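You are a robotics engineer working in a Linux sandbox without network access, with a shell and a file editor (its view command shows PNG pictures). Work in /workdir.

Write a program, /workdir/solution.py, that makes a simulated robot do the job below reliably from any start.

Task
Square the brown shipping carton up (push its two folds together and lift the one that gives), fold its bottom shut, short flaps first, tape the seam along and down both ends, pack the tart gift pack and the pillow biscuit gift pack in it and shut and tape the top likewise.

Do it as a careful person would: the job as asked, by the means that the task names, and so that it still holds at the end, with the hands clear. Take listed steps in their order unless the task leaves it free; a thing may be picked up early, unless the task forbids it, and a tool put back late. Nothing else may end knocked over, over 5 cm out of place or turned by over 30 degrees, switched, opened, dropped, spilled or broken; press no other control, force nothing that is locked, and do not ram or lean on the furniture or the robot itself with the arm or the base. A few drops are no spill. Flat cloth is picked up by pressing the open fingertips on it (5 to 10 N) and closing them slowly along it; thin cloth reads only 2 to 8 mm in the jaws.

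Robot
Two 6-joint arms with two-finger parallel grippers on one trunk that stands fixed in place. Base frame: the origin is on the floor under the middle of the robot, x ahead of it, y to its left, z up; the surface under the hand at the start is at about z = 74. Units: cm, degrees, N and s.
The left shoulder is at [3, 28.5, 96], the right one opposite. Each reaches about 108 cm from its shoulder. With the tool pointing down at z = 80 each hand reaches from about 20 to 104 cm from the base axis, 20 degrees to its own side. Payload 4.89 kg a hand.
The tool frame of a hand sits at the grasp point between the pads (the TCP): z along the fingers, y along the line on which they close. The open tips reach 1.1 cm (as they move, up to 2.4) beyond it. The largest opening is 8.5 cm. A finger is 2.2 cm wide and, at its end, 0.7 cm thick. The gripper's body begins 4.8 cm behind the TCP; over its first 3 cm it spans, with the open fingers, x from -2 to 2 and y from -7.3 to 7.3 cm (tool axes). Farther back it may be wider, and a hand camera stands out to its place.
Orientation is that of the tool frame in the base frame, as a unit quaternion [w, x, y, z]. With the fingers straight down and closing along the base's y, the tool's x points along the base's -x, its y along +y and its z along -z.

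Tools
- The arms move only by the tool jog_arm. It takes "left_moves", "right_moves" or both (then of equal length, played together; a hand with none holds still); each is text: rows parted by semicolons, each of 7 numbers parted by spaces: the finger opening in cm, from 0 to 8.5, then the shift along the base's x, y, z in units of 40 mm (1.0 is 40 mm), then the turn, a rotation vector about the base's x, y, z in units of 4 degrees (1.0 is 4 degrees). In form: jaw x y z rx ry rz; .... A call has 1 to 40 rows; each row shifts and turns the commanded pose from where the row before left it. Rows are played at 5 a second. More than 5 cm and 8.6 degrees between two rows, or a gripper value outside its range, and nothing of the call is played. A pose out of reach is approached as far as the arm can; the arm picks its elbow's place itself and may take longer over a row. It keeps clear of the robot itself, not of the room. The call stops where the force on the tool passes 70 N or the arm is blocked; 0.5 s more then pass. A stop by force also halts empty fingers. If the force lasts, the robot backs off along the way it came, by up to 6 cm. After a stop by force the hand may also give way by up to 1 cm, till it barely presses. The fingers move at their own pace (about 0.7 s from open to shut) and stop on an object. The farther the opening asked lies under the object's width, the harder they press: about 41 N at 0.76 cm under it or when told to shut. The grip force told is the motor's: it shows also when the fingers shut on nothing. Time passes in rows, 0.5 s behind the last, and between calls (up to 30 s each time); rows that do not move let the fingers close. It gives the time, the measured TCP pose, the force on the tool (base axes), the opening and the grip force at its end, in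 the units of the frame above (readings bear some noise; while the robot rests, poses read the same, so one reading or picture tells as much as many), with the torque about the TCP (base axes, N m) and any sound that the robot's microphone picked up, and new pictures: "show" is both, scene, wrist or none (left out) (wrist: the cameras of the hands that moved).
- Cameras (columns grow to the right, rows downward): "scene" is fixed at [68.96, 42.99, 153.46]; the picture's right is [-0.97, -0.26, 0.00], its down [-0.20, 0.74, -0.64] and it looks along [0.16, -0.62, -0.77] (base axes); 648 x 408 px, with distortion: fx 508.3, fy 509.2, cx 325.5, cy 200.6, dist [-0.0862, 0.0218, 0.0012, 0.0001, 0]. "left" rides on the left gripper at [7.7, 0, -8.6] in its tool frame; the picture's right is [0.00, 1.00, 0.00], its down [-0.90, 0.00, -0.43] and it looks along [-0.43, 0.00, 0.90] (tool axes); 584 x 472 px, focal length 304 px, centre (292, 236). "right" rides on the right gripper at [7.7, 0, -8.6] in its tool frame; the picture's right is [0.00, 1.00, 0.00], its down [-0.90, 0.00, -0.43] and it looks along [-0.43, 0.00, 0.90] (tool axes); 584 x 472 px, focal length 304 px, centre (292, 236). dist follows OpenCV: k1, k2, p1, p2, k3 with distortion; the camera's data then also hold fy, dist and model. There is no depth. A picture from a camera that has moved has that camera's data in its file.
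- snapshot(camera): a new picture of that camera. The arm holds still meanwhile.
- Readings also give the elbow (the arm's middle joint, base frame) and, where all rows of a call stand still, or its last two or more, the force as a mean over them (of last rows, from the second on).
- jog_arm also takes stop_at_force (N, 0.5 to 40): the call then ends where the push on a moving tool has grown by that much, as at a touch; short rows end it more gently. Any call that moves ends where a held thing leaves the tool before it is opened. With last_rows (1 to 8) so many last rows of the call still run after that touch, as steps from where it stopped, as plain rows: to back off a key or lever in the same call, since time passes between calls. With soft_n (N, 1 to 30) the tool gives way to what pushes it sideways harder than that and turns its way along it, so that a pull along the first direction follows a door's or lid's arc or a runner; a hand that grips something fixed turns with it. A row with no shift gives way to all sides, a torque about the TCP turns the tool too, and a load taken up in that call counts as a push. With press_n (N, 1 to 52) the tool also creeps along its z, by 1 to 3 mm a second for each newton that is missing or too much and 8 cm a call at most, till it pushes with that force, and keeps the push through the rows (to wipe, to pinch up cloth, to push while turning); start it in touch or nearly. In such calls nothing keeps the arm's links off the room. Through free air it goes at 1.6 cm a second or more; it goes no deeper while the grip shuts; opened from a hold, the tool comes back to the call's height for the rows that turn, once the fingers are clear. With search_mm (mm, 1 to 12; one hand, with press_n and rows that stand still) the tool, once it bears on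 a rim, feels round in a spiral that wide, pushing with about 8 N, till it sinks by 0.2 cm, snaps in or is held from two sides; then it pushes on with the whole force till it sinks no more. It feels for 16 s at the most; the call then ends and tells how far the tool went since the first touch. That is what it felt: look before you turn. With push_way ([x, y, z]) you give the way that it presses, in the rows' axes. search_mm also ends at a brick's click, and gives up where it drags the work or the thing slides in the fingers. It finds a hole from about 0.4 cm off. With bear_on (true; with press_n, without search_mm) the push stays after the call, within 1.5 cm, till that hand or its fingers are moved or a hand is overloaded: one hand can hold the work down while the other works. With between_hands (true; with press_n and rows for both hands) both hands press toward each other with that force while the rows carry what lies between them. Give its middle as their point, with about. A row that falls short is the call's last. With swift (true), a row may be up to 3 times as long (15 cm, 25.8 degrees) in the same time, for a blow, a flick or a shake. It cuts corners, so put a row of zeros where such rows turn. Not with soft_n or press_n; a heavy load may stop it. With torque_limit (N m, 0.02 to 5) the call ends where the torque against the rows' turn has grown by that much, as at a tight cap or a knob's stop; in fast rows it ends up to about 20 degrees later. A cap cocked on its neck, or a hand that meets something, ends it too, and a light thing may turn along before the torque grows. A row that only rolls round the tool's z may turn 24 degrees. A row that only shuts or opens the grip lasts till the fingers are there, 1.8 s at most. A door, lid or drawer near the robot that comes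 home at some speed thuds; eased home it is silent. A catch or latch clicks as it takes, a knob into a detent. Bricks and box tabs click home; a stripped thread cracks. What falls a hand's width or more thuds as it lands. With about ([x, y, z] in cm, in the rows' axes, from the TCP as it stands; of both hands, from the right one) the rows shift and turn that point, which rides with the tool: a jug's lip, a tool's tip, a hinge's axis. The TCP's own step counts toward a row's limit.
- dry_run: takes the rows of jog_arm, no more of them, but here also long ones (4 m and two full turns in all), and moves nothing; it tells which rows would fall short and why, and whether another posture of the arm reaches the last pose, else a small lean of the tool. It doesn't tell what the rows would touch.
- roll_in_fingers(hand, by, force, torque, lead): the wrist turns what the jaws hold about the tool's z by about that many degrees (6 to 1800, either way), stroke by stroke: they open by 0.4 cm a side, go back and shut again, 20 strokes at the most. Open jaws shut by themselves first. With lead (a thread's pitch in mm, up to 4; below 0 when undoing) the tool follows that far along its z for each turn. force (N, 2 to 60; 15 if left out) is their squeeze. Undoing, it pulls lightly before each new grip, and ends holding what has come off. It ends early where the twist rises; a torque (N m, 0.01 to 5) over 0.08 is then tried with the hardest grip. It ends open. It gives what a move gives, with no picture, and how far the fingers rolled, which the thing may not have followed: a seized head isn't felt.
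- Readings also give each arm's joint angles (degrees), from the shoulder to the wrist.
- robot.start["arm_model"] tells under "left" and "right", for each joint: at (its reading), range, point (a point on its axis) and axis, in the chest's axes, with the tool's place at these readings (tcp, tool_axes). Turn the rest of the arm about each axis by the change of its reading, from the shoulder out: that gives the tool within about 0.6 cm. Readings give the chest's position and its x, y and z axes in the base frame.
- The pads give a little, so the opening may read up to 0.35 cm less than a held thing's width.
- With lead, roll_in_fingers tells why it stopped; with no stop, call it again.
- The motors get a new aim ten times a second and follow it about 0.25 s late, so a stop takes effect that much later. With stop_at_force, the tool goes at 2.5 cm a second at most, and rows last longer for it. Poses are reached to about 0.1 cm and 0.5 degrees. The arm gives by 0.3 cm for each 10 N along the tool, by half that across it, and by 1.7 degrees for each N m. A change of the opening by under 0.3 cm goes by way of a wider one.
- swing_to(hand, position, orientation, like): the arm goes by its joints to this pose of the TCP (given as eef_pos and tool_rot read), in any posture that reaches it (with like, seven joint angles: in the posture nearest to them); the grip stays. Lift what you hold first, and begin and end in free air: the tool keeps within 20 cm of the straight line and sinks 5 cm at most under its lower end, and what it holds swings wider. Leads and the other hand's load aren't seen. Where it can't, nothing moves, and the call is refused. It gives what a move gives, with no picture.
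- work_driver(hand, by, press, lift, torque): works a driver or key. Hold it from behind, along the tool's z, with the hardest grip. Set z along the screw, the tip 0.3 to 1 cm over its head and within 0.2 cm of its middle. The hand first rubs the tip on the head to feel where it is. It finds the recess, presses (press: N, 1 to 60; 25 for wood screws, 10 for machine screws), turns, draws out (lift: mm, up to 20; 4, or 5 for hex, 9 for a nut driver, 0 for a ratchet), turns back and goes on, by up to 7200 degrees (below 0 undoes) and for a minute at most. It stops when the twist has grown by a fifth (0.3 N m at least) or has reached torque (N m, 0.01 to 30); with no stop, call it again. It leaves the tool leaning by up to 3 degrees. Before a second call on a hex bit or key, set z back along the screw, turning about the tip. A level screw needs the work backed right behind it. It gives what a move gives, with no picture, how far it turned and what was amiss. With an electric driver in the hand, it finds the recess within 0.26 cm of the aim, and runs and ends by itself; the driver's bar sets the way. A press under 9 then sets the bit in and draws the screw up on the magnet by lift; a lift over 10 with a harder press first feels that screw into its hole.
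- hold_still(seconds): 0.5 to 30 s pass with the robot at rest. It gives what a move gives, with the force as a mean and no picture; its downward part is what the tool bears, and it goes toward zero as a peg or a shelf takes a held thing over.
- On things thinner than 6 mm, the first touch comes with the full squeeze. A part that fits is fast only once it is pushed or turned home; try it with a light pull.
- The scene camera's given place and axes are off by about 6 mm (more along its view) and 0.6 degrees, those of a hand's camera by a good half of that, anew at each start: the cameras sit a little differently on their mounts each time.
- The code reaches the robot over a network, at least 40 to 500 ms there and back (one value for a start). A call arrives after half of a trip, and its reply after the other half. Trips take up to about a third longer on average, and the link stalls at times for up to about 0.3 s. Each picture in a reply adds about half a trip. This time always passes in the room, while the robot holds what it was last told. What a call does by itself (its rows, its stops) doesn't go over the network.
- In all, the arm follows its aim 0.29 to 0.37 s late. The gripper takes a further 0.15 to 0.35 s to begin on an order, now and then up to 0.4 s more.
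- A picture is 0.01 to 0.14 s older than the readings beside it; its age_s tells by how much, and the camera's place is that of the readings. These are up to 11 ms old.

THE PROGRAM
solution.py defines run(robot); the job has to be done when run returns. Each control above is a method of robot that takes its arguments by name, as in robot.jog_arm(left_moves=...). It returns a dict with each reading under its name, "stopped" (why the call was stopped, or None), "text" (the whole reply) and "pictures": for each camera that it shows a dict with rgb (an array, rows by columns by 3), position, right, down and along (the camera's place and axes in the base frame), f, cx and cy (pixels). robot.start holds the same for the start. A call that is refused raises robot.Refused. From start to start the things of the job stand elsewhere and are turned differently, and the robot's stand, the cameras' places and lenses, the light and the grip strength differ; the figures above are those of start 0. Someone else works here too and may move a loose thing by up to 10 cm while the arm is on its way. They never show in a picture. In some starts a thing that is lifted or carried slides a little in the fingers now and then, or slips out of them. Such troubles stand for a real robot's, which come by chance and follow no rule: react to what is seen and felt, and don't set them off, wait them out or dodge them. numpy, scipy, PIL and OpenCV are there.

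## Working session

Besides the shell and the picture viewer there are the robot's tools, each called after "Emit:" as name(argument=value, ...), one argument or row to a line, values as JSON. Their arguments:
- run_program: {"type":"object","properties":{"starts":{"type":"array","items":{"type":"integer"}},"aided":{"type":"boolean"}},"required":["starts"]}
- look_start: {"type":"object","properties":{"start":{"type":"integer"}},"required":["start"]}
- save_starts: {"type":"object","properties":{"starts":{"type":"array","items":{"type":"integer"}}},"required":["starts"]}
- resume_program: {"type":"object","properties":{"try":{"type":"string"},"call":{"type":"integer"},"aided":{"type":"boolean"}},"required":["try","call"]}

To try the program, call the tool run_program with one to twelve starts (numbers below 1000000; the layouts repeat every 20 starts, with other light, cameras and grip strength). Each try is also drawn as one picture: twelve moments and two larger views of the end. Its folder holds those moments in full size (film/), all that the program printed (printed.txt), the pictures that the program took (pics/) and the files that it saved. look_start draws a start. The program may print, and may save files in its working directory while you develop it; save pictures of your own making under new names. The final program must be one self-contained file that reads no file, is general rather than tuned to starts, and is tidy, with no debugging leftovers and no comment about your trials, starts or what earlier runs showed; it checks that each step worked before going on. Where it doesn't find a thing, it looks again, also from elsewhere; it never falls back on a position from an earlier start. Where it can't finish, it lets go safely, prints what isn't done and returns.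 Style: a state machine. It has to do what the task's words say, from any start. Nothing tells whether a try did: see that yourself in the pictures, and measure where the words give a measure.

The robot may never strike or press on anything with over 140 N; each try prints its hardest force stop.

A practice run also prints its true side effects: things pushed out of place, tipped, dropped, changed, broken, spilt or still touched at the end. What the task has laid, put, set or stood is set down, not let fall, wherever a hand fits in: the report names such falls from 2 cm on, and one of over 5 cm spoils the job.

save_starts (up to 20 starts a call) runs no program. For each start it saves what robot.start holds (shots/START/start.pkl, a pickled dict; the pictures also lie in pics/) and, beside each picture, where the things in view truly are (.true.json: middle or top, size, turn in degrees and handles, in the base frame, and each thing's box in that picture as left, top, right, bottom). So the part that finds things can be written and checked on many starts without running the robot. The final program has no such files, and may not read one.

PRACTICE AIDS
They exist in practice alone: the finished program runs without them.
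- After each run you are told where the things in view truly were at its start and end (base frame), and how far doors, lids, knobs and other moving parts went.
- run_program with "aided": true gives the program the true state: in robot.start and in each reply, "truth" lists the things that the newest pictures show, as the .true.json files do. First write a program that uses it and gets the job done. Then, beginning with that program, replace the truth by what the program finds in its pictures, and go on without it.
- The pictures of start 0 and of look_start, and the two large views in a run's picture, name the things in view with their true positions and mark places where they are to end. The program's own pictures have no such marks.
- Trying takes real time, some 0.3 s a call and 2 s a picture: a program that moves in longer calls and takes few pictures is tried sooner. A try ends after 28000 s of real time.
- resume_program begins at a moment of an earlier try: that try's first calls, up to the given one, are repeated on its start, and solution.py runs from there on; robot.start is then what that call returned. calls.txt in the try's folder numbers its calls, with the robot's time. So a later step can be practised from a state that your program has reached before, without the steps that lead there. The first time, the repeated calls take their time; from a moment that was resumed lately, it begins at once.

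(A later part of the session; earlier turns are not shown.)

```bash
cd /workdir && sed -n 1,360p dev/src/50_job.py
```

```text
# ---------------------------------------------------------------- the job

PACKS = ("tart", "pillow")
SHUTTING = ("shutting and taping the bottom", "shutting and taping the top")
STEPS = ("squaring the carton up", SHUTTING[0], *("packing the %s pack" % name for name in PACKS), SHUTTING[1])
MOST_VISITS = {"survey": 2, "look": 40, "recover": 12, "take gun": 5, "give up": 2}
PACK_GRIP = 0.7         # depth of the grip under the top of a pack
HOLD_AT, HOLD_LEAN, HOLD_JAW = -5.5, 26, 4.6    # the left hand on the long flaps: place along the seam, lean, opening


def viewpoint(target, toward, degrees, distance, aside=12):
    """The tool pose from which a hand's camera sees a point, some degrees aside of its own fingers."""
    orientation = lean(toward, degrees, toward)
    eye = vec(*target) - distance * place(orientation, [-sin(aside), 0, cos(aside)])
    return shift(eye) @ orientation @ shift(-7.7, 0, 8.6)


OVERVIEWS = (
    {"left": viewpoint((76, -2, TABLE), vec(-0.3, 1, 0), 20, 55), "right": viewpoint((76, -36, TABLE), -X, 15, 55)},
    {"left": viewpoint((70, 6, TABLE), vec(-1, 0.3, 0), 10, 58), "right": viewpoint((68, -34, TABLE), vec(-1, -0.5, 0), 8, 58)},
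    {"left": viewpoint((88, -8, TABLE), vec(-1, 0.7, 0), 28, 55), "right": viewpoint((88, -30, TABLE), -X, 28, 55)},
)


class Job:
    """The state machine: each state is a method that does one step and names the next state."""

    def __init__(self, robot):
        self.rig = Rig(robot)
        self.eyes = Eyes(self.rig)
        self.table = None       # the table's near right corner
        self.leaflet = np.zeros((0, 3))     # points on the leaflet that stands on the table
        self.gun = None
        self.gun_home = None
        self.roller = None
        self.carton = None
        self.packs = {}         # those that are still to be packed
        self.held = None        # the pack on its way into the carton, in the left hand's frame
        self.end = 0            # the end of the carton that is being shut: 0 bottom, 1 top
        self.done = set()

    # ------------------------------------------------------------ looking

    def seek(self, name, sights, find, height=0.0, jaw=8.5):
        """Looks for a thing from the given viewpoints, then for a wider stretch of the table from others."""
        for count, goals in enumerate((sights, *OVERVIEWS)):
            self.rig.travel({hand: goals[hand] for hand in sights}, height=height, jaw=jaw)
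            found = find(self.eyes.look(sights), 36 if count else 12)
            if found is not None:
                return found
        raise Trouble("the %s was not found" % name)

    def survey(self):
        """Finds the table and the things on it."""
        eyes = self.eyes
        table = leaflet = gun = carton = None
        packs = dict.fromkeys(PACKS)
        for goals in OVERVIEWS:
            self.rig.travel(goals, height=108, jaw=8.5)
            views = eyes.look()
            table = eyes.table(views) if table is None else table
            if table is None:
                continue
            middle = table @ shift(26, 41, 0)
            leaflet = eyes.leaflet(views, table) if leaflet is None else leaflet
            gun = eyes.gun(views, middle @ shift(GUN_HEIGHT * Z - GUN_MIDDLE), 36) if gun is None else gun
            carton = carton or eyes.carton(views, lying(*middle[:2, 3], -90, 2), 0, 28)
            packs = {n: packs[n] or eyes.pack(views, Pack(n, middle @ shift(0, 0, PACK[2] / 2)), 40) for n in PACKS}
            if gun is not None and carton and all(packs.values()):
                self.table, self.gun, self.carton, self.packs = table[:2, 3], gun, carton, packs
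                if leaflet is not None:
                    self.leaflet = place(leaflet, LEAFLET_POINTS)
                return "look"
        raise Trouble("not all the things of the job were found")

    def look(self):
        """Sees what shape the carton has by now, and picks the step that follows from it."""
        self.find_carton()
        carton = self.carton
        bottom_up, flaps = carton.pose[2, 2], carton.flaps[self.end]
        if self.end == 0 and carton.angle < 15:
            return "open" if np.all(np.abs(self.way_to_lay()) < [1.5, 0.9, 3]) else "lay out"
        if self.end == 0 and bottom_up < 0.7:
            return "stand"
        self.done.add("squaring the carton up")
        if self.end == 1 and bottom_up > -0.7:
            return "turn over"
        if self.end == 1 and self.packs:
            return "take pack" if flaps[2:].mean() < -12 else "spread"
        if flaps[2:].max() > 30:
            return "fold long" if self.at_work_place(1.5, 3) else "move over"
        if flaps[:2].min() > 50:
            return "fold long"
        return "fold short" if self.at_work_place(4.5, 36) else "align"

    def find_carton(self):
        guess = self.carton
        tall = guess.angle > 15
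        sights = {"left": viewpoint(guess.pose[:3, 3], vec(-0.3, 1, 0), 35 if tall else 25, 44),
                  "right": viewpoint(guess.pose[:3, 3], vec(-1, -0.9, 0), 30 if tall else 20, 44)}
        self.carton = self.seek("carton", sights, lambda views, reach: self.eyes.carton(views, guess, self.end, reach),
                                height=guess.boards()[..., 2].max() + 6)

    def see_carton(self, guess):
        """Finds the carton from where the hands are."""
        self.carton = guess
        seen = self.eyes.carton(self.eyes.look(), guess, self.end, 4)
        if seen is None:
            raise Moved("the carton is not where it should be")
        self.carton = seen

    def glance(self, hands=HANDS):
        """Makes sure from close by that the carton is still where it was seen."""
        seen, fit = self.eyes.fit_carton(self.eyes.look(hands), self.carton)
        d, w = between(self.carton.pose, seen.pose)
        if fit.support < 0.45 or np.linalg.norm(d[:2]) > 1.2 or np.linalg.norm(w) > 6:
            raise Moved("the carton is no longer where it was seen")

    # ------------------------------------------------------------ squaring the carton up

    def flat_frame(self):
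        return level(*self.carton.pose[:2, 3], TABLE, heading(self.carton.pose))

    def way_to_lay(self):
        """The shift and turn to where both folds of the flat carton are free, the one that gives to the right."""
        return vec(*(self.table + [6.4, 44.3] - self.carton.pose[:2, 3]), wrap(-90 - heading(self.carton.pose)))

    def lay_out(self):
        """Slides the flat carton toward its place under the fingertips."""
        rig = self.rig
        now, way = vec(*self.carton.pose[:2, 3], heading(self.carton.pose)), self.way_to_lay()
        way[2] = np.clip(way[2], -48, 48)
        spots = {h: place(turn(Z, -now[2] - way[2] / 2), [-1.5, 7.5 * SIDE[h], 0]) for h in HANDS}
        leans = {"left": lean(vec(-0.75, 0.66, 0), 30, -X), "right": lean(vec(-0.5, -1, 0), 5, -X)}

        def hands(at, depth):
            frame = level(at[0], at[1], TABLE, at[2])
            return {h: tip(place(frame, spots[h]) + depth[h] * Z, leans[h], 0) for h in HANDS}

        above = hands(now, {"left": 2.7, "right": 2.4})
        rig.travel(above, height=TABLE + 14, jaw=0)
        self.glance()
        for hand in HANDS:
            if not rig.touch(hand, shift(0, 0, -2.6) @ above[hand]):
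                raise Trouble("the flat carton was not felt under the fingers")
        zero = hands(now, dict.fromkeys(HANDS, 0))
        depth = {h: rig.aim[h][2, 3] - zero[h][2, 3] - 0.45 for h in HANDS}
        rig.go(**hands(now, depth), rest=2)
        rig.go(**each([hands(at, depth) for at in self.clear_slide(now, way)]), step=1.0, rest=2)
        rig.go(**raised(rig.aim, 6))
        self.carton = lying(*(now + way), self.carton.angle)
        return "look"

    def clear_slide(self, now, way):
        """The order of shifting and turning that keeps the flat carton farthest from the other things."""
        things = [(place(self.gun, [-10.2, 6.05, 0]), 5.8)] + [(place(self.gun, [x, 3.1, 0]), 1.7) for x in (-28, -22)]
        things += [(place(pack.pose, [x, 0, 0]), 2.8) for pack in self.packs.values() for x in (-4, 0, 4)]
        things += [(point, 2.0) for point in self.leaflet if point[2] < TABLE + 1]
        parts = steps(0, 1, 0.125)
        ways = [[now + way * t for t in steps(0, 1, 0.05)]]
        for order in itertools.permutations(np.diag(way)):
            ways.append([now + sum(order[:i]) + order[i] * t for i in range(3) for t in parts])

        def crowding(poses):
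            worst = 0.0
            for x, y, yaw in poses:
                frame = inverse(level(x, y, 0, yaw))
                for point, radius in things:
                    gap = np.linalg.norm(np.maximum(np.abs(place(frame, point)[:2]) - [17.2, 12.2], 0))
                    worst = max(worst, radius - gap)
            return round(worst, 1)

        return min(ways, key=crowding)

    def open(self):
        """Pushes the two folds together and lifts the right one till the walls stand square."""
        rig = self.rig
        flat = self.flat_frame()
        across, jaw, fold = flat[:3, 0], 5.0, (LONG + SHORT) / 2

        def left(x, degrees=0.0):
            point = place(flat, [x, 0, 0.15 + 2 * FINGER * sin(degrees)])
            return tip(point, lean(-across, degrees, -across), jaw, x=-FINGER)

        def right(x, z=0.84):
            return tip(place(flat, [x, 0, z]), lean(across, 18, across), jaw, x=-FINGER)

        beside = {"left": left(-fold - 1.1), "right": right(fold + 1.3)}
        rig.travel(raised(beside, 7), height=TABLE + 16, jaw=jaw)
        rig.go(**raised(beside, 3), step=1.5)
        self.glance()
        rig.go(**raised(beside, 1.5), step=1.5)
        if rig.move(**beside, step=0.4, stop_at_force=4):
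            raise Trouble("a finger met something beside the folds")
        rig.go(left=left(-fold), step=0.5)
        if not rig.touch("right", right(fold - 2), force=5, step=0.15):
            raise Trouble("the folds were not felt")
        met = (place(rig.aim["right"], [-FINGER, 0, tip_reach(jaw)]) - flat[:3, 3]) @ across
        if abs(met - fold) > 0.7:
            raise Trouble("the folds were not where they were seen")
        rig.move(left=left(-fold), right=[right(met - 0.5), right(met - 0.6, 2.4), right(met - 1.2, 2.5)],
                 step=0.3, rest=3)

        carry = vec(max(71.0, self.table[0] + 6.4), self.table[1] + 44.3, TABLE) - flat[:3, 3]

        def pinch(angle, carried):
            degrees = np.interp(angle, [45, 80], [0, 26])
            height = 0.15 + 2 * FINGER * sin(degrees)
            out = BOARD * sin(angle) if height < 0.6 else (BOARD - (height - BOARD) * cos(angle)) / sin(angle)
            squeeze = np.interp(angle, [8, 25, 45, 90], [1.1, 0.7, 0.4, 0.25])
            x = met - SHORT * (1 - cos(angle)) - squeeze * cos(angle / 2)
            z = BOARD + SHORT * sin(angle) - 0.8 * squeeze * sin(angle / 2)
            return {"left": shift(carry * carried) @ left(-fold - out, degrees), "right": shift(carry * carried) @ right(x, z)}

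        rig.move(**each([pinch(a, 0) for a in steps(9, 24, 3)]), rest=2)
        if rig.force("left") @ across < -30:
            raise Trouble("the folds did not give")
        rig.follow(each([pinch(a, 0) for a in steps(24, 45, 3)] + [pinch(45, t) for t in steps(0, 1, 0.1)]))
        rig.follow(each([pinch(a, 1) for a in steps(45, 90, 3)]), rest=20)
        rig.follow(each([pinch(a, 1) for a in steps(90, 45, 3)]))
        rig.move(left=shift(Z - 1.5 * across) @ rig.aim["left"], right=shift(2.5 * across) @ rig.aim["right"],
                 jaw=jaw + 0.6, step=0.5)
        self.carton = lying(*place(shift(carry) @ flat, [-SHORT / 2 * (1 - cos(45)), 0, 0])[:2], heading(flat), 45)
        return "look"

    @staticmethod
    def flap_grips(carton, bends=(22, 0)):
        """The hands on the two short bottom flaps, each bent by some degrees toward the left wall's side."""
        grips = {}
        for index, (hand, along, slant) in enumerate((("left", 1.0, 40), ("right", -2.0, 36))):
            wall = carton.wall(index) @ turn(Z, -90 * SIDE[hand])
            grips[hand] = (wall @ shift(0, along, SHORT_HINGE) @ turn(Y, -bends[index]) @ shift(0, 0, FLAP - 1.3)
                           @ facing(-Z * cos(slant) - Y * sin(slant), -Y))
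        return grips

    def stand(self):
        """Takes the tube by its short bottom flaps, creases it square and stands it bottom up."""
        rig, carton = self.rig, self.carton
        grips = self.flap_grips(carton)
        astride = {"left": shift(-1.8 * carton.wall(0)[:3, 1]) @ grips["left"], "right": grips["right"]}
        rig.travel({h: astride[h] @ shift(0, 0, -5.5) for h in HANDS}, height=TABLE + 22, jaw=4.6)
        self.glance()
        rig.go(**astride, step=1.5)
        rig.grip(["right"], 0)
        rig.go(left=grips["left"], step=0.6)
        rig.grip(["left"], 0)
        self.check_flap_grips()

        held = lying(carton.pose[0, 3], self.table[1] + 50.8, -90, 90).resting(2).pose
        self.carry([Carton(blend(carton.pose, held, t), carton.angle + (90 - carton.angle) * t).resting(2 * t ** 0.5)
                    for t in steps(0, 1, 0.1)])
        self.carry([Carton(held, a) for a in steps(90, 136, 5)], rest=35)
        self.carry([Carton(held, a) for a in steps(136, 90, 5)])

        stood = self.carton = Carton(self.near_place(-29)).resting()
        rig.go(**each([self.flap_grips(Carton(blend(held, stood.pose, t)).resting(2 - t), (22 + 8 * t, 25 * t))
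                       for t in steps(0, 1, 0.05)]))
        self.check_flap_grips()
        rig.go(**self.flap_grips(stood, (30, 25)), step=0.4)
        grips = self.flap_grips(stood, (15, 12))
        rig.go(**grips, rest=2)
        rig.grip(["right"], 4)
        rig.go(right=[grips["right"] @ shift(0, 0, -5), shift(0, -12, 8) @ grips["right"] @ shift(0, 0, -5)])
        rig.go(left=self.flap_grips(stood, (-6, 0))["left"], swing=4)
        rig.grip(["left"], 4)
        rig.go(left=rig.aim["left"] @ shift(0, 0, -8))
        return "look"

    def work_place(self, height=0.0):
        """Where the carton is taped: turned the more, the harder its far end is to reach with the gun."""
        x, y = max(66.0, self.table[0] + 9.4), self.table[1] + 51.3
        return level(x, y, height, -27 - 0.6 * (x - 66) + 0.4 * (y + 8))

    def near_place(self, yaw):
        """Where the carton is stood up and packed."""
        return level(max(66.0, self.table[0] + 6.4), self.table[1] + 51.3, 0, yaw)

    def carry(self, cartons, rest=0):
        self.rig.go(**each([self.flap_grips(c) for c in cartons]), rest=rest)
        self.check_flap_grips()

    def check_flap_grips(self):
        if not all(0.15 < self.rig.width(h) < 0.9 for h in HANDS):
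            raise Trouble("a short flap is not in the fingers")

    # ------------------------------------------------------------ shutting an end

    def at_work_place(self, distance, degrees):
        d, w = between(self.carton.footing(), self.work_place(self.carton.pose[2, 3]))
        return np.linalg.norm(d) < distance and abs(w[2]) < degrees

    def align(self):
        """Brings a standing carton to the work place."""
        self.draw_into_place()
        self.rig.grip(["left"], 4)
        self.rig.go(left=self.rig.aim["left"] @ shift(0, 0, -7), jaw=4.6)
        return "look"

    def draw_into_place(self):
        """The left hand pinches the left long flap and slides the carton to where the tape gun reaches both ends."""
        rig, carton = self.rig, self.carton
        frame = carton.footing()
        goal = self.work_place(frame[2, 3])
        index = max((2, 3), key=lambda i: carton.wall(i)[:3, 1] @ frame[:3, 1])

        def grip(at, bent):
            hinge = at @ shift(HOLD_AT, (SHORT + BOARD) / 2, LONG_HINGE)
            return hinge @ turn(X, bent) @ tip((FLAP - 2.9) * Z, lean(-X, HOLD_LEAN, -X), 0, x=FINGER)

        first = grip(frame, carton.flaps[self.end, index])
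        rig.travel({"left": first @ shift(0, 0, -5)}, height=frame[2, 3] + LONG_HINGE + FLAP + 5, jaw=HOLD_JAW)
        self.glance(["left"])
        rig.go(left=first, step=1.5)
        rig.grip(["left"], 0)
        if not 0.15 < rig.width("left") < 0.9:
            raise Trouble("the long flap is not in the fingers")
        aim = goal
        for _ in range(3):
            rig.go(left=[grip(blend(frame, aim, t), 0) for t in np.linspace(0, 1, 6)], step=1.0, swing=4, rest=2)
            guess = carton.posed(goal @ inverse(carton.footing()) @ carton.pose)
            guess.flaps[self.end, index] = 0
            self.see_carton(guess)
            if self.at_work_place(1.2, 2.5):
                return
            d, w = between(self.carton.footing(), goal)
            frame, aim = aim, shift(d * min(1, 2 / np.linalg.norm(d))) @ aim @ turn(Z, np.clip(w[2], -8, 8))

    def fold_short(self):
        """Folds both short flaps in, well beyond level, till they stay down."""
        rig = self.rig
        frame = self.carton.footing() @ shift(0, 0, SHORT_HINGE)

        def hands(angle):
            poses = {}
            for hand, sign, degrees, camera in (("left", -1, 21, -X), ("right", 1, 4, X - 0.3 * Y)):
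                point = vec(sign * (LONG / 2 - 5.3 * sin(angle) + BOARD * cos(angle)), sign * 1.2,
                            5.3 * cos(angle) + BOARD * sin(angle))
                edge = FINGER * np.clip((angle - 90 - degrees) / 10, -1, 1)
                poses[hand] = frame @ tip(point, turn(X, 8 * sign) @ lean(sign * X, degrees, camera), 0, x=edge)
            return poses

        deepest = (145, 138)[self.end]
        rig.travel(raised(hands(-22), 5), height=frame[2, 3] + FLAP + 6, jaw=0)
        self.glance()
        rig.go(**hands(-22))
        rig.go(**each([hands(a) for a in steps(-22, deepest, 6)]), rest=3)
        rig.wait(20)
        rig.go(**each([hands(a) for a in steps(deepest, 115, 8)]))
        rig.go(**raised(rig.aim, 14))
        self.carton.flaps[self.end, :2] = 85
        return "look"

    def fold_long(self):
        """Folds the long flaps down, one hand always holding; the left ends up astride the seam."""
        rig = self.rig
        pinched = self.carton.flaps[self.end, 2:].max() <= 30
        if pinched:
            self.draw_into_place()
        frame = self.carton.footing() @ shift(0, 0, LONG_HINGE)
```

```bash
cd /workdir && sed -n 360,700p dev/src/50_job.py
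```

```text
        def on_flap(sign, angle, radius, x):
            return vec(x, sign * ((SHORT + BOARD) / 2 - radius * sin(angle) + BOARD / 2 * cos(angle)),
                       radius * cos(angle) + BOARD / 2 * sin(angle))

        def left(angle):
            point = on_flap(1, angle, np.interp(angle, [20, 70], [5.8, 4.5]), HOLD_AT)
            return frame @ tip(point, lean(-X, HOLD_LEAN, -X), HOLD_JAW, x=FINGER, y=HOLD_JAW / 2)

        def right(angle):
            point = on_flap(-1, angle, np.interp(angle, [0, 55], [5.5, 4.0]), 1.5)
            return frame @ tip(point, lean(-Y, 35, -Y), 0, x=FINGER * np.clip((angle - 55) / 10, -1, 1))

        first = min(self.carton.flaps[self.end, 2:].min(), 50) - 14
        rig.travel({"right": right(first)}, height=frame[2, 3] + FLAP + 8, jaw=0)
        rig.follow({"right": [right(a) for a in steps(first, 101, 5)]}, rest=2)
        if pinched:
            first = 0
            rig.grip(["left"], HOLD_JAW)
        else:
            rig.travel({"left": left(first)}, height=frame[2, 3] + FLAP + 8, jaw=HOLD_JAW)
        rig.follow({"left": [left(a) for a in (first, *steps(first, 96, 5))]}, step=1.0, rest=3)
        rig.follow({"right": [rig.aim["right"] @ shift(0, 0, -4), shift(0, -8, 12) @ rig.aim["right"]]}, rest=2)
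        self.carton.flaps[self.end] = 90
        rig.travel({"right": viewpoint(self.carton.pose[:3, 3], vec(-0.3, -1, 0), 25, 40)}, jaw=8.5)
        self.see_carton(self.carton)
        if self.carton.flaps[self.end, 2:].min() < 68:
            raise Trouble("a long flap is not down")
        return "take gun"

    # ------------------------------------------------------------ taping

    def take_gun(self):
        rig = self.rig
        sight = viewpoint(place(self.gun, GUN_MIDDLE), vec(-1, 0.25, 0), 8, 36)
        self.gun = self.seek("tape gun", {"right": sight}, lambda views, reach: self.eyes.gun(views, self.gun, reach),
                             height=rig.aim["right"][2, 3], jaw=7)
        grip = self.gun_grip()
        rig.travel({"right": shift(0, 0, 7) @ grip})
        seen = self.eyes.gun(self.eyes.look(["right"]), self.gun, 0)
        if seen is None or np.linalg.norm((seen - self.gun) @ GUN_GRIP[:, 3]) > 1.2:
            raise Moved("the tape gun is no longer where it was seen")
        rig.go(right=grip, step=0.5, stop_at_force=10)
        rig.grip(["right"], 0, rest=8)
        if not 1.8 < rig.width("right") < 2.9:
            raise Trouble("the tape gun's handle is not in the fingers")
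        if self.gun_home is None:
            swing = heading(grip @ inverse(GUN_GRIP)) - heading(self.gun)
            self.gun_home = self.gun @ shift(GUN_MIDDLE) @ turn(Z, swing) @ shift(-GUN_MIDDLE)
        rig.holds["right"] = "tape gun"
        self.roller = Roller(rig, self.carton)
        rig.go(right=[shift(0, 0, 3) @ grip, shift(-3, 6, 22) @ grip])
        return "aim roller"

    def gun_grip(self):
        """The hand on the handle of the lying gun, swung a little away from the wall."""
        grip = self.gun @ GUN_GRIP
        swing = np.clip(GUN_HEADING - heading(self.gun), -10, 0)
        return shift(grip[:3, 3]) @ turn(Z, swing) @ shift(-grip[:3, 3]) @ grip

    def aim_roller(self):
        """Holds the roller over the seam, where the left camera sees how the gun sits in the fingers."""
        rig, roller = self.rig, self.roller
        rig.travel({"right": roller.hand(5, 6, 0)}, height=rig.aim["right"][2, 3])
        for _ in range(3):
            rig.go(right=roller.hand(4, 3.2, 0), rest=4)
            guess = rig.pose("right") @ inverse(roller.grip)
            seen = self.eyes.held_gun(*self.eyes.look(["left"]), guess)
            if seen is None:
                break
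            roller.grip = inverse(seen) @ rig.pose("right")
            if np.linalg.norm((seen - guess)[:3, 3]) < 0.8:
                return "tape far end"
        raise Trouble("the roller was not found over the seam")

    def tape_far_end(self):
        """Starts the strip on the far wall and rolls it up over the edge."""
        rig, roller = self.rig, self.roller
        roller.off[0] = 0.8
        roller.hover([(END + 0.6, 2.8, 0), (END + 0.8, -1, -10), (END + 0.3, -TAPE_END, FAR_TILT)], step=1.5, rest=4)
        roller.weight = rig.force("right")
        rig.heard = ""
        for z in (-TAPE_END, -3, -1.1):
            roller.roll([(END, z, FAR_TILT)], -WALL_PUSH * X)
        if "rip" not in rig.heard:
            raise Trouble("no tape was heard to come off the roll")
        edge = roller.roll_off([(END, z, FAR_TILT) for z in np.arange(-0.3, 4, 0.45)], -WALL_PUSH * X)
        roller.off[2] += edge[1] - 0.8
        roller.hover([(END - 0.6, 1.7, FAR_TILT + 8), (9.9, 1.9, -10)], step=0.5)
        roller.roll([(9.9, ROLLER, -10)], -SEAM_PUSH * Z)
        return "tape seam"

    def tape_seam(self):
        """Rolls the strip along the seam; once it holds the flaps, the left hand makes way."""
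        rig, roller = self.rig, self.roller
        roller.along_seam(9.9, 7.5, 5, 2.5)
        aside = roller.frame @ tip(vec(-2, 6.15, 0), lean(Y - 0.25 * X, 35, Y - 0.25 * X), HOLD_JAW, x=FINGER)
        lifted = shift(0, 0, 2.5) @ rig.aim["left"]
        rig.go(left=[lifted, shift(roller.frame[:3, :3] @ vec(-2, 7, 1)) @ lifted, shift(0, 0, 2) @ aside])
        rig.go(left=shift(0, 0, -0.55) @ aside, step=0.5, rest=2)
        roller.along_seam(2.5, -1, -4, -6.5, -9)
        return "tape near end"

    def tape_near_end(self):
        """Rolls the strip over the near edge and down the wall, and cuts it."""
        rig, roller = self.rig, self.roller
        edge = roller.roll_off([(x, ROLLER, NEAR_TILT) for x in np.arange(-10, -15, -0.5)], -SEAM_PUSH * Z)
        roller.off[0] += edge[0] + 11.45
        roller.hover([(-END - 0.6, 0.5, NEAR_TILT), (-END - 0.6, -1.6, NEAR_TILT)], step=0.5)
        for z in (-1.6, -3.2, -TAPE_END):
            roller.roll([(-END, z, NEAR_TILT)], WALL_PUSH * X)
        roller.hover([(-END - 0.4, -TAPE_END, 55), (-END - 0.4, -TAPE_END, 30)], swing=3)
        roller.hover([(-END - 4, -TAPE_END, 30), (-END - 9, -2, 30)], step=1.0)
        rig.go(left=shift(0, 0, 4) @ rig.aim["left"], jaw=6, step=1.0)
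        return "put gun back"

    def put_gun_back(self):
        rig = self.rig
        rig.travel({"left": viewpoint(self.carton.pose[:3, 3], vec(-0.3, 1, 0), 35, 44)})
        self.gun = self.gun_home
        grip = self.gun @ self.roller.grip
        rig.move(right=rig.arms["right"].within_reach(shift(0, -8, 4) @ rig.aim["right"]))
        rig.travel({"right": shift(0, 0, 5) @ grip}, height=TABLE + 32)
        if not rig.touch("right", shift(0, 0, -2) @ grip, force=3):
            raise Trouble("the table was not felt under the tape gun")
        rig.holds["right"] = None
        rig.grip(["right"], 7)
        rig.go(right=shift(0, 0, 10) @ rig.aim["right"], step=1.5)
        return "check seam"

    def check_seam(self):
        """Looks whether the tape lies along the whole seam and down both ends."""
        self.find_carton()
        if abs(self.carton.pose[2, 2]) < 0.7 or self.carton.flaps[self.end, 2:].min() < 68:
            raise Trouble("the flaps did not stay shut")
        frame = self.carton.footing() @ shift(0, 0, 3)
        self.rig.travel({"left": viewpoint(place(frame, [-6, 0, 0]), frame[:3, :3] @ vec(-1, 0.45, 0), 30, 30),
                         "right": viewpoint(place(frame, [LONG / 2, 0, 0]), frame[:3, :3] @ vec(1, -0.6, 0), 8, 24, aside=44)},
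                        height=frame[2, 3] + 12)
        bare = [name for name, shown in self.eyes.tape_shown(self.eyes.look(), self.carton).items() if shown < 0.04]
        if bare:
            raise Trouble("no tape shows on the " + " and the ".join(bare))
        self.done.add(SHUTTING[self.end])
        self.carton.flaps[self.end] = 90
        if self.end == 1:
            return "finish"
        self.end = 1
        return "look"

    # ------------------------------------------------------------ turning over and packing

    def turn_over(self):
        """Rolls the carton over by a quarter."""
        return self.carry_clamped(self.near_place(-6) @ turn(Y, 90))

    def move_over(self):
        """Brings a carton whose long flaps are folded already back to the work place."""
        return self.carry_clamped(self.work_place())

    def carry_clamped(self, goal):
        """Clamps the long walls between the hands and carries the carton's level frame to a goal."""
        rig, carton = self.rig, self.carton
        axis = carton.pose[:3, 1] * np.sign(carton.pose[1, 1])
        yaw = np.degrees(np.arctan2(-axis[0], axis[1]))
        bottom = carton.pose[:3, 2]
        start = level(*(carton.pose[:3, 3] + bottom * (1.0 if bottom[2] > 0.7 else -2.0)), yaw)
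        inside = inverse(start) @ carton.pose

        def hands(frame, half):
            return {h: frame @ turn(Y, -57) @ tip(SIDE[h] * half * Y, lean(SIDE[h] * Y, degrees, SIDE[h] * Y), 6, x=-FINGER)
                    for h, degrees in zip(HANDS, (48, 30))}

        wall = SHORT / 2 + BOARD
        rig.travel(hands(start, wall + 2.5), height=carton.boards()[..., 2].max() + 5, jaw=6)
        self.glance()
        rig.go(**hands(start, wall + 0.8), step=1.0)
        if not rig.move(**hands(start, wall - 1.0), step=0.2, stop_at_force=4):
            raise Trouble("the carton was not felt between the hands")
        half = np.mean([SIDE[h] * place(inverse(start) @ rig.aim[h], [-FINGER, 0, tip_reach(6)])[1] for h in HANDS])
        rig.go(**hands(start, half - 0.45), rest=3)

        way = [carton.posed(blend(carton.pose, goal @ inside, t)).resting(min(1, 10 * t)) for t in steps(0, 1, 0.05)]
        rig.follow(each([hands(c.pose @ inverse(inside), half - 0.45) for c in way]), rest=2)
        self.carton = way[-1].resting()
        last = self.carton.pose @ inverse(inside)
        rig.move(**hands(last, half - 0.45), step=0.3, rest=2)
        rig.move(**hands(last, wall + 2.5), jaw=6.6, step=0.5)
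        return "look"

    def spread(self):
        """Bends the long top flaps outward, to let the hand and its camera in."""
        rig = self.rig
        frame = self.carton.footing() @ shift(0, 0, LONG_HINGE)

        def hands(angle):
            point = vec(0, SHORT / 2 + 5.6 * sin(angle), 5.6 * cos(angle))
            return {h: frame @ tip(point * [1, SIDE[h], 1], lean(SIDE[h] * Y, degrees, SIDE[h] * Y), 0, x=FINGER)
                    for h, degrees in zip(HANDS, (20, 10))}

        rig.travel(raised(hands(-16), 5), height=frame[2, 3] + FLAP + 6, jaw=0)
        self.glance()
        rig.go(**hands(-16))
        rig.go(**each([hands(a) for a in steps(-16, 55, 6)]), rest=10)
        rig.go(**each([hands(a) for a in steps(55, 10, 8)]))
        self.carton.flaps[1, 2:] = -27
        return "look"

    def pack_grip(self, pack):
        """The left hand's grip on a pack that leaves the most room to the joints and to the other things."""
        shapes = [self.carton.boards()] + [other.shape() for other in self.packs.values() if other is not pack]
        obstacles = np.vstack([edge_points(np.concatenate(shapes))[:, :, ::4].reshape(-1, 3), self.leaflet])
        hand = np.array([(0, 5.5, -5), (0, -5.5, -5), (8, 0, -10), (-4, 0, -10), (0, 0, -14), (0, 0, -20)], float)

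        def grip(flip, yaw, tilt):
            return pack.pose @ shift(0, 0, pack.size[2] / 2 - PACK_GRIP) @ turn(Z, flip + yaw) @ turn(X, tilt) @ lean(-X, 12, X)

        def cost(choice):
            pose = grip(*choice)
            gap = np.linalg.norm(place(pose, hand)[:, None] - obstacles, axis=2).min()
            spare = self.rig.arms["left"].spare(shift(0, 0, 7) @ pose)
            return abs(choice[1]) + abs(choice[2]) + 20 * max(0, 4.5 - gap) + 5 * max(0, 10 - spare) + 500 * (spare < 0)

        return grip(*min(itertools.product((0, 180), (0, -12, 12), (0, -10, 10, -20, 20)), key=cost))

    def take_pack(self):
        rig = self.rig
        name, guess = next(iter(self.packs.items()))
        toward = unit((rig.arms["left"].points[0] - guess.pose[:3, 3]) * [1, 1, 0])
        pack = self.packs[name] = self.seek(name + " pack", {"left": viewpoint(guess.pose[:3, 3], toward, 22, 32)},
                                            lambda views, reach: self.eyes.pack(views, guess, reach), height=TABLE + 24)
        grip = self.pack_grip(pack)
        rig.travel({"left": shift(0, 0, 7) @ grip}, height=TABLE + 20)
        seen = self.eyes.pack(self.eyes.look(["left"]), pack, 0)
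        if seen is None or np.linalg.norm((seen.pose - pack.pose)[:3, 3]) > 0.8:
            self.packs[name] = seen or pack
            raise Moved("the %s pack is no longer where it was seen" % name)
        rig.go(left=grip, step=0.5, stop_at_force=8)
        rig.grip(["left"], pack.size[1] - 1.4, rest=8)
        if abs(rig.width("left") - pack.size[1]) > 0.7:
            raise Trouble("the %s pack is not in the fingers" % name)
        rig.holds["left"] = name + " pack"
        self.held = Pack(name, inverse(rig.pose("left")) @ pack.pose, pack.size)
        rig.go(left=shift(0, 0, 5) @ grip, step=1.0, rest=2)
        return "put pack"

    def put_pack(self):
        """Sets the held pack crosswise on the carton's floor: the first at the far end, the second beside it."""
        rig, held = self.rig, self.held
        offset, tilt = (5.0, 20) if len(self.packs) == len(PACKS) else (-2.4, 0)
        usual = inverse(shift(0, 0, held.size[2] / 2 - PACK_GRIP) @ lean(-X, 12, X))

        def laid():
            frame = self.carton.footing()
            height = TABLE + 2 * BOARD + held.size[2] / 2 * cos(tilt) + held.size[1] / 2 * sin(tilt)
            return level(*place(frame, [offset, 0, 0])[:2], height, heading(frame)) @ turn(Y, -tilt) @ turn(Z, -90)

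        above = rig.arms["left"].within_reach(shift(16 * Z - 0.6 * offset * self.carton.footing()[:3, 0]) @ laid() @ inverse(usual))
        rig.travel({"left": above}, height=TABLE + 25)
        self.see_carton(self.carton)
        guess = Pack(held.name, rig.pose("left") @ usual, held.size)
        seen = self.eyes.held_pack(*self.eyes.look(["left"]), guess) or guess
        goal = laid() @ inverse(seen.pose) @ rig.pose("left")
        rig.touch("left", [shift(0, 0, 11) @ goal, shift(0, 0, -1.5) @ goal], force=4, step=0.4)
        if rig.aim["left"][2, 3] > goal[2, 3] + 2.0:
            raise Trouble("the %s pack met something above the carton's floor" % held.name)
        rig.holds["left"] = None
        rig.grip(["left"], held.size[1] + 1.0)
        rig.go(left=[rig.aim["left"] @ shift(0, 0, -4), shift(0, 0, 3) @ above], step=1.0)
        return "check pack"

    def check_pack(self):
        """Looks into the carton for the pack that was carried last."""
        name, self.held = self.held.name, None
        self.rig.travel({"left": viewpoint(self.carton.pose[:3, 3], vec(-0.6, 1, 0), 12, 32)}, height=TABLE + 26)
        if self.eyes.in_carton(self.eyes.look(["left"]), name, self.carton) < 4:
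            raise Trouble("the %s pack does not show in the carton" % name)
        del self.packs[name]
        self.done.add("packing the %s pack" % name)
        return "look"

    # ------------------------------------------------------------ after a step has failed

    def recover(self):
        """Draws the hands back; what they carry is put in its place first."""
        rig = self.rig
        if rig.holds["left"]:
            rig.move(left=shift(0, 0, max(0, TABLE + 24 - rig.aim["left"][2, 3])) @ rig.aim["left"], step=1.0)
            return "put pack"
        self.draw_back([hand for hand in HANDS if not rig.holds[hand]])
        if rig.holds["right"]:
            rig.move(right=rig.arms["right"].within_reach(shift(0, 0, 10) @ rig.aim["right"]), step=1.0)
            return "put gun back"
        return "check pack" if self.held else "look" if self.carton else "survey"

    def draw_back(self, hands):
        rig = self.rig
        for hand in hands:
            rig.grip([hand], min(8.5, max(4.0, rig.width(hand) + 0.8)))
        for hand in hands:
            if rig.aim[hand][2, 3] < TABLE + 26:
                back = rig.aim[hand] @ shift(0, 0, -6)
                rig.move(**{hand: [back, shift(0, 0, 4) @ back]}, step=1.0)

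    def give_up(self):
        """Sets down whatever the hands still carry and takes them clear."""
        rig = self.rig
        for hand in HANDS:
            if rig.holds[hand]:
                home = self.gun_home @ self.roller.grip if hand == "right" else self.packs[self.held.name].pose @ inverse(self.held.pose)
                rig.holds[hand] = None
                rig.move(**{hand: rig.way(hand, shift(0, 0, 5) @ home, TABLE + 30)})
                rig.touch(hand, shift(0, 0, TABLE - rig.aim[hand][2, 3]) @ rig.aim[hand])
                rig.grip([hand], 7)
        self.draw_back(HANDS)
        return "finish"

    def finish(self):
        missing = [step for step in STEPS if step not in self.done]
        print("Not done: " + ", ".join(missing) if missing else "The carton is packed and taped shut.")


def run(robot):
    job = Job(robot)
    visits = collections.Counter()
    state = "survey"
    while state:
        visits[state, job.end] += 1
        if visits[state, job.end] > MOST_VISITS.get(state, 7):
            state = "finish" if visits["give up", job.end] > 1 else "give up"
            continue
        try:
            state = getattr(job, state.replace(" ", "_"))()
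        except Trouble as trouble:
            print("%s: %s" % (state, trouble))
            state = state if state == "give up" else "recover"
```

```bash
cd /workdir && ls runs | tail -8; ls runs/036*68*/ | head -60; cat dev/lg.sh; cat dev/aid.py; cat dev/truth.py; cat dev/build.py
```

```text
034_start63
035_start64
035_start65
035_start66
036_start67
036_start68
036_start69
036_start70
ask_003.pkl
ask_006.pkl
ask_009.pkl
ask_012.pkl
ask_020.pkl
ask_024.pkl
ask_037.pkl
ask_040.pkl
ask_059.pkl
ask_062.pkl
ask_070.pkl
ask_072.pkl
ask_077.pkl
ask_085.pkl
ask_087.pkl
ask_089.pkl
ask_095.pkl
ask_108.pkl
ask_111.pkl
ask_118.pkl
ask_126.pkl
ask_128.pkl
ask_130.pkl
ask_136.pkl
ask_138.pkl
ask_179.pkl
ask_182.pkl
ask_185.pkl
ask_188.pkl
ask_197.pkl
ask_200.pkl
ask_209.pkl
ask_212.pkl
ask_218.pkl
ask_220.pkl
ask_222.pkl
ask_229.pkl
ask_230.pkl
ask_236.pkl
ask_239.pkl
ask_241.pkl
ask_243.pkl
ask_249.pkl
ask_250.pkl
ask_256.pkl
ask_259.pkl
ask_262.pkl
ask_270.pkl
ask_272.pkl
ask_277.pkl
ask_285.pkl
ask_287.pkl
ask_289.pkl
ask_301.pkl
ask_309.pkl
ask_311.pkl
ask_313.pkl
ask_315.pkl
ask_317.pkl
ask_324.pkl
#!/bin/bash
# lg.sh RUN : short log of each start
for d in /workdir/runs/$1_start*; do echo "--- ${d##*/}"; grep -v -E "^roll|^==|^#[0-9]+  t=" $d/log.txt | awk '/^\?/ || /tape_shown|in_carton/ || !/^#/' | cut -c1-${2:-150} | head -${3:-25}; done
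import pickle, sys
from PIL import Image
np.set_printoptions(precision=2, suppress=True, linewidth=200)
class Spy:
    """wraps robot: logs calls, collects truth"""
    def __init__(s,robot): s.r=robot; s.start=robot.start; s.Refused=robot.Refused; s.T={}; s.ever={}; s.last=robot.start; s.n=0; s.trace=False; s.take(robot.start)
    def take(s,r):
        for t in r.get('truth') or []: s.T[t['name'].replace('brown shipping carton','C')]=s.ever[t['name']]=t
        if 'left_eef_pos' in r: s.last=r
        return r
    def __getattr__(s,name):
        def f(**k):
            r=s.take(getattr(s.r,name)(**k)); s.n+=1
            if name in('jog_arm','swing_to'):
                known=('t:','left_','right_','chest','picture','stopped','left joints','right joints','stops so far','hardest press')+(('heard: rip',) if 'snap' not in r['text'] else ())
                ex=' | '.join(l for l in r['text'].split('\n') if l and not l.startswith(known))[:260]
                st=r['stopped'] or ''
                if 'changed by as much' in st: st='touch'
                if ex or (st and st!='touch'): print('  !%d'%s.n,st[:110],ex)
                if s.trace: s.traced(r)
            return r
        return f
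    def traced(s,r):
        n=s.n; T=s.see(('scene',),'t%03d'%n); K=s.K(); o='  t%d'%n
        if K is not None:
            o+=' K%s y%.0f z%.2f a%.0f '%(K[:3,3].round(1),heading(K),K[2,2],s.ang)+' '.join('%s=%.0f'%(k[2].upper()+k.split()[2][0],t['now']) for k,t in sorted(T.items()) if 'flap' in k and abs(t['now'])>3)
        f=lambda h:np.array(r.get(h+'_mean force',r[h+'_wrist_force'])).round(0).astype(int).tolist()
        g=T.get('blue tape gun')
        if g and r['right_gripper_width']<3 and g['centre'][2]>79:
            w,x,y,z=r['right_tool_rot']; m=shift(r['right_eef_pos']); m[:3,:3]=Rotation.from_quat([x,y,z,w]).as_matrix(); G=m@inverse(GUN_GRIP)
            o+=' gun%s'%(place(inverse(G),g['centre'])-[-13.95,4.9,0]).round(1)
        for k,nm in NAMES.items():
            if nm in T and s.trace in('take pack','put pack'): o+=' %s%s t%d'%(k[0],np.round(T[nm]['centre'],1),T[nm]['tilt'])
        print(o,'L',f('left'),'R',f('right'))
    def see(s,cams=('scene',),name=None):
        s.T={}
        for c in cams:
            r=s.snapshot(camera=c)
            if name: save(r['pictures'][c],name+('_'+c[0] if len(cams)>1 else ''),r.get('truth'))
        return s.T
    def state(s,tag='',cams=('scene',),name=None):
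        T=s.see(cams,name); c=T.get('C')
        w=[t['now'] for k,t in T.items() if k in('C left wall','C right wall')]+[180-t['now'] for k,t in T.items() if k=='C back wall']
        fl=' '.join('%s=%.0f'%(k[2].upper()+k.split()[2][0],t['now']) for k,t in sorted(T.items()) if 'flap' in k and abs(t['now'])>.5)
        K=s.K()
        print('#%d %s:'%(s.n,tag),'ang',w[:1],fl,'' if K is None else 'K %s x%s z%s'%(K[:3,3].round(1),K[:3,0].round(2),K[:3,2].round(2)))
    def K(s):
        """tube frame from whatever parts are seen: x to right wall, y to back wall, z to bottom"""
        T=s.T; w=[t['now'] for k,t in T.items() if k in('C left wall','C right wall')]+[180-t['now'] for k,t in T.items() if k=='C back wall']
        if not w: return None
        a=w[0]; d=vec(cos(a),sin(a),0); n=vec(-sin(a),cos(a),0)
        W={'front':(-7*d-.175*Y,5.05,Y),'back':(7*d+.175*Y,5.05,-Y),'left':(-10*X+.175*n,4.65,-n),'right':(10*X-.175*n,4.65,n)}
        P=[];Q=[]
        for k,(c,h,inw) in W.items():
            t=T.get('C' if k=='front' else 'C %s wall'%k)
            if t: P.append(c); Q.append(t['centre'])
            for e,g in(('bottom',1),('top',-1)):
                t=T.get('C %s %s flap'%(k,e))
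                if t: P+= [c+g*h*Z, c+g*(h+3.6*cos(t['now']))*Z+3.6*sin(t['now'])*inw]; Q+=[t['pivot'],t['centre']]
        P=np.array(P);Q=np.array(Q)
        if len(P)<3 or np.linalg.svd(P-P.mean(0))[1][1]<1: return None
        R,_=Rotation.align_vectors(Q-Q.mean(0),P-P.mean(0)); K=np.eye(4); K[:3,:3]=R.as_matrix(); K[:3,3]=Q.mean(0)-K[:3,:3]@P.mean(0); s.ang=a
        return K
    def feel(s,tag='',hs=HANDS):
        r=s.last
        print('#%d %s t=%.0f'%(s.n,tag,r['t']),*['%s p%s F%s T%s w%.2f'%(h[0].upper(),np.round(r[h+'_eef_pos'],1),np.array(r[h+'_wrist_force']),np.array(r[h+'_torque']),r[h+'_gripper_width']) for h in hs])
def save(p,name,truth=None):
    Image.fromarray(np.asarray(p['rgb']).astype('uint8')).save(name+'.png'); pickle.dump(dict(pic=p,truth=truth),open(name+'.pkl','wb'))
import builtins, io, time
NAMES={'tart':'tart gift pack','pillow':'pillow biscuit gift pack'}
class _P(pickle.Pickler):
    def persistent_id(s,o):
        if type(o).__name__ in('Carton','Pack','Roller'): return (type(o).__name__,{k:v for k,v in o.__dict__.items() if k!='rig'})
class _U(pickle.Unpickler):
    def persistent_load(s,p): o=object.__new__(globals()[p[0]]); o.__dict__.update(p[1]); return o
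def dump(o,f): _P(open(f,'wb')).dump(o)
def undump(f): return _U(open(f,'rb')).load()
def fmt(o):
    if isinstance(o,Carton): return 'K%s y%.0f z%.2f a%.0f %s'%(o.pose[:3,3].round(1),heading(o.pose),o.pose[2,2],o.angle,o.flaps.round().astype(int).tolist())
    if isinstance(o,Pack): return o.name+fmt(o.pose)+' w%.1f'%o.size[1]
    if isinstance(o,np.ndarray) and o.shape==(4,4): return '%s y%.1f'%(o[:3,3].round(1),heading(o))
    if isinstance(o,dict): return str({k:round(float(v),2) for k,v in o.items()})
    return str(o)
_run=run
def run(robot):
    spy=Spy(robot); log=open('log.txt','w'); D=dict(pics=[],state='',fit=None,trouble=0)
    def say(*a):
        builtins.print(*a,file=log,flush=True); l=' '.join(map(str,a))
        if not l.startswith(('roll','#','==','.')): builtins.print(l[:260])
    globals()['print']=say
    if RESUME:
        R=undump(RESUME); spy.start=dict(spy.start); spy.start['arm_model']=R['model']; spy.start['chest position']=R['chest']; spy.n=R['n']
        if 'left_eef_pos' not in spy.start: spy.start.update(R['now']); spy.last=spy.start
    def elook(s,hands=HANDS):
        D['pics']=[]; spy.T={}; V=[]
        for h in hands:
            r=spy.snapshot(camera=h); p=dict(r['pictures'][h],truth=r.get('truth'),name=h,tools={h:s.rig.pose(h) for h in HANDS},jaws={h:s.rig.width(h) for h in HANDS})
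            V.append(s.view(h,p)); D['pics'].append(p)
        dump(dict(pictures=D['pics'],state=D['state'],mounts=s.mounts,casts=s.casts,known=s.known),'see_%03d.pkl'%spy.n); D['calls']=[]
        return V
    Eyes.look=elook
    fi=Fit.__init__
    def finit(s,*a,**k): fi(s,*a,**k); D['fit']=s; D['fits'].append(s.support)
    Fit.__init__=finit; D['depth']=0; D['fits']=[]
    def hook(name):
        f=getattr(Eyes,name); static=isinstance(Eyes.__dict__[name],staticmethod)
        def g(s,*a):
            if not D['depth']: D['fits']=[]
            D['depth']+=1; t0=time.process_time()
            try: r=f(*a) if static else f(s,*a)
            finally: D['depth']-=1
            if D['depth']: return r
            D['calls'].append((name,a[1:],r[0] if name=='fit_carton' else r)); dump(D['calls'],'ask_%03d.pkl'%spy.n)
            o=r[0] if name=='fit_carton' else r; e=''; bad=o is None
            if isinstance(o,Carton) and spy.K() is not None:
                d,w=between(spy.K(),o.pose); e='err %s %.1f a%.0f'%(d.round(1),np.linalg.norm(w),o.angle-spy.ang)
                fl=[o.flaps[i,j]-spy.T[k]['now'] for i,en in enumerate(('bottom','top')) for j,wn in enumerate(('left','right','front','back')) for k in ['C %s %s flap'%(wn,en)] if k in spy.T]
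                e+=' f%.0f'%max(fl+[0],key=abs); bad=np.linalg.norm(d)>.8 or np.linalg.norm(w)>3 or max(map(abs,fl+[0]))>25
            elif isinstance(o,Pack) and NAMES[o.name] in spy.T:
                d=o.pose[:3,3]-spy.T[NAMES[o.name]]['centre']; e='err %s'%d.round(1); bad=np.linalg.norm(d)>.7
            elif 'gun' in name and o is not None and 'blue tape gun' in spy.T:
                d=place(o,GUN_MIDDLE)-spy.T['blue tape gun']['centre']; e='err %s'%d.round(1); bad=np.linalg.norm(d)>.8
            say('%s%d %s'%('?' if bad else '#',spy.n,name),fmt(o),'sup',np.round(D['fits'],2)[:6],e,'%.0fs'%(time.process_time()-t0))
            return r
        setattr(Eyes,name,g)
    for n in 'table leaflet gun pack carton fit_carton held_gun held_pack in_carton tape_shown'.split(): hook(n)
    rp=Roller.press
    def press(s,spots,push):
        n=len(s.rig.heard); r=rp(s,spots,push); rig=s.rig
        say('roll',np.round(spots[-1],1),((s.weight-rig.force('right'))@s.frame[:3,:3]).round(1),s.off.round(2),rig.heard[n:].replace('heard:',''),rig.width('right'),'T%.2f'%np.linalg.norm(rig.now['right_torque'])); return r
    Roller.press=press
    def state(name):
        f=getattr(Job,name)
        def g(s):
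            if RESUME and not R.get('used'):
                R['used']=1; s.__dict__.update(R['job']); s.rig.__dict__.update(R['rig']); s.eyes.__dict__.update(R['eyes'])
                if s.roller: s.roller.rig=s.rig
                return R['state']
            st=D['state']=name.replace('_',' '); spy.trace=st in TRACE and st
            if st==UNTIL: return None
            pick=lambda o,ks:{k:getattr(o,k) for k in ks.split()}
            dump(dict(state=st,n=spy.n,model=spy.start['arm_model'],chest=spy.start['chest position'],now={k:v for k,v in s.rig.now.items() if k not in('pictures','truth')},
                job={k:v for k,v in s.__dict__.items() if k not in('rig','eyes')},rig=pick(s.rig,'aim jaw holds'),eyes=pick(s.eyes,'casts mounts known')),'state_%d.pkl'%spy.n)
            say('== %s @%d t%.0f'%(st,spy.n,spy.last['t']))
            try: return f(s)
            except Trouble:
                builtins.print('@%d'%spy.n,end=' '); spy.feel(); D['trouble']+=1
                save(spy.snapshot(camera='scene')['pictures']['scene'],'trouble%d'%spy.n)
                if D['trouble']>MAXT: import traceback; say(traceback.format_exc()[-150:]); return None
                raise
        setattr(Job,name,g)
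    for n in 'survey look lay_out open stand align fold_short fold_long take_gun aim_roller tape_far_end tape_seam tape_near_end put_gun_back check_seam turn_over spread take_pack put_pack check_pack recover give_up finish'.split()+MORE_STATES: 
        if hasattr(Job,n): state(n)
    _run(spy)
MORE_STATES=[]
"""build.py: final; build.py dev [r=RUN:CALL] [u=STATE] [real] [extra.py]"""
import sys,glob
src=''.join(open(f).read() for f in sorted(glob.glob('/workdir/dev/src/*.py')))
A=sys.argv[1:]
if A:
    o=dict(a.split('=') for a in A if '=' in a); res=None
    if 'r' in o:
        run,call=o['r'].split(':'); run,_,st=run.partition('_'); d=glob.glob('/workdir/runs/%03d_start%s'%(int(run),st or '*'))[0]; res=glob.glob(d+'/state_%s.pkl'%call)[0]
    src+='\n\nRESUME=%r; UNTIL=%r; MAXT=%r; TRACE=%r\n'%(res,o.get('u','').replace('_',' '),int(o.get('m',6)),o.get('t','').replace('_',' ').split(','))
    src+=''.join(open(f).read()+'\n' for f in ['/workdir/dev/aid.py','/workdir/dev/truth.py']+[a for a in A if a.endswith('.py')])
open('/workdir/solution.py','w').write(src)
```

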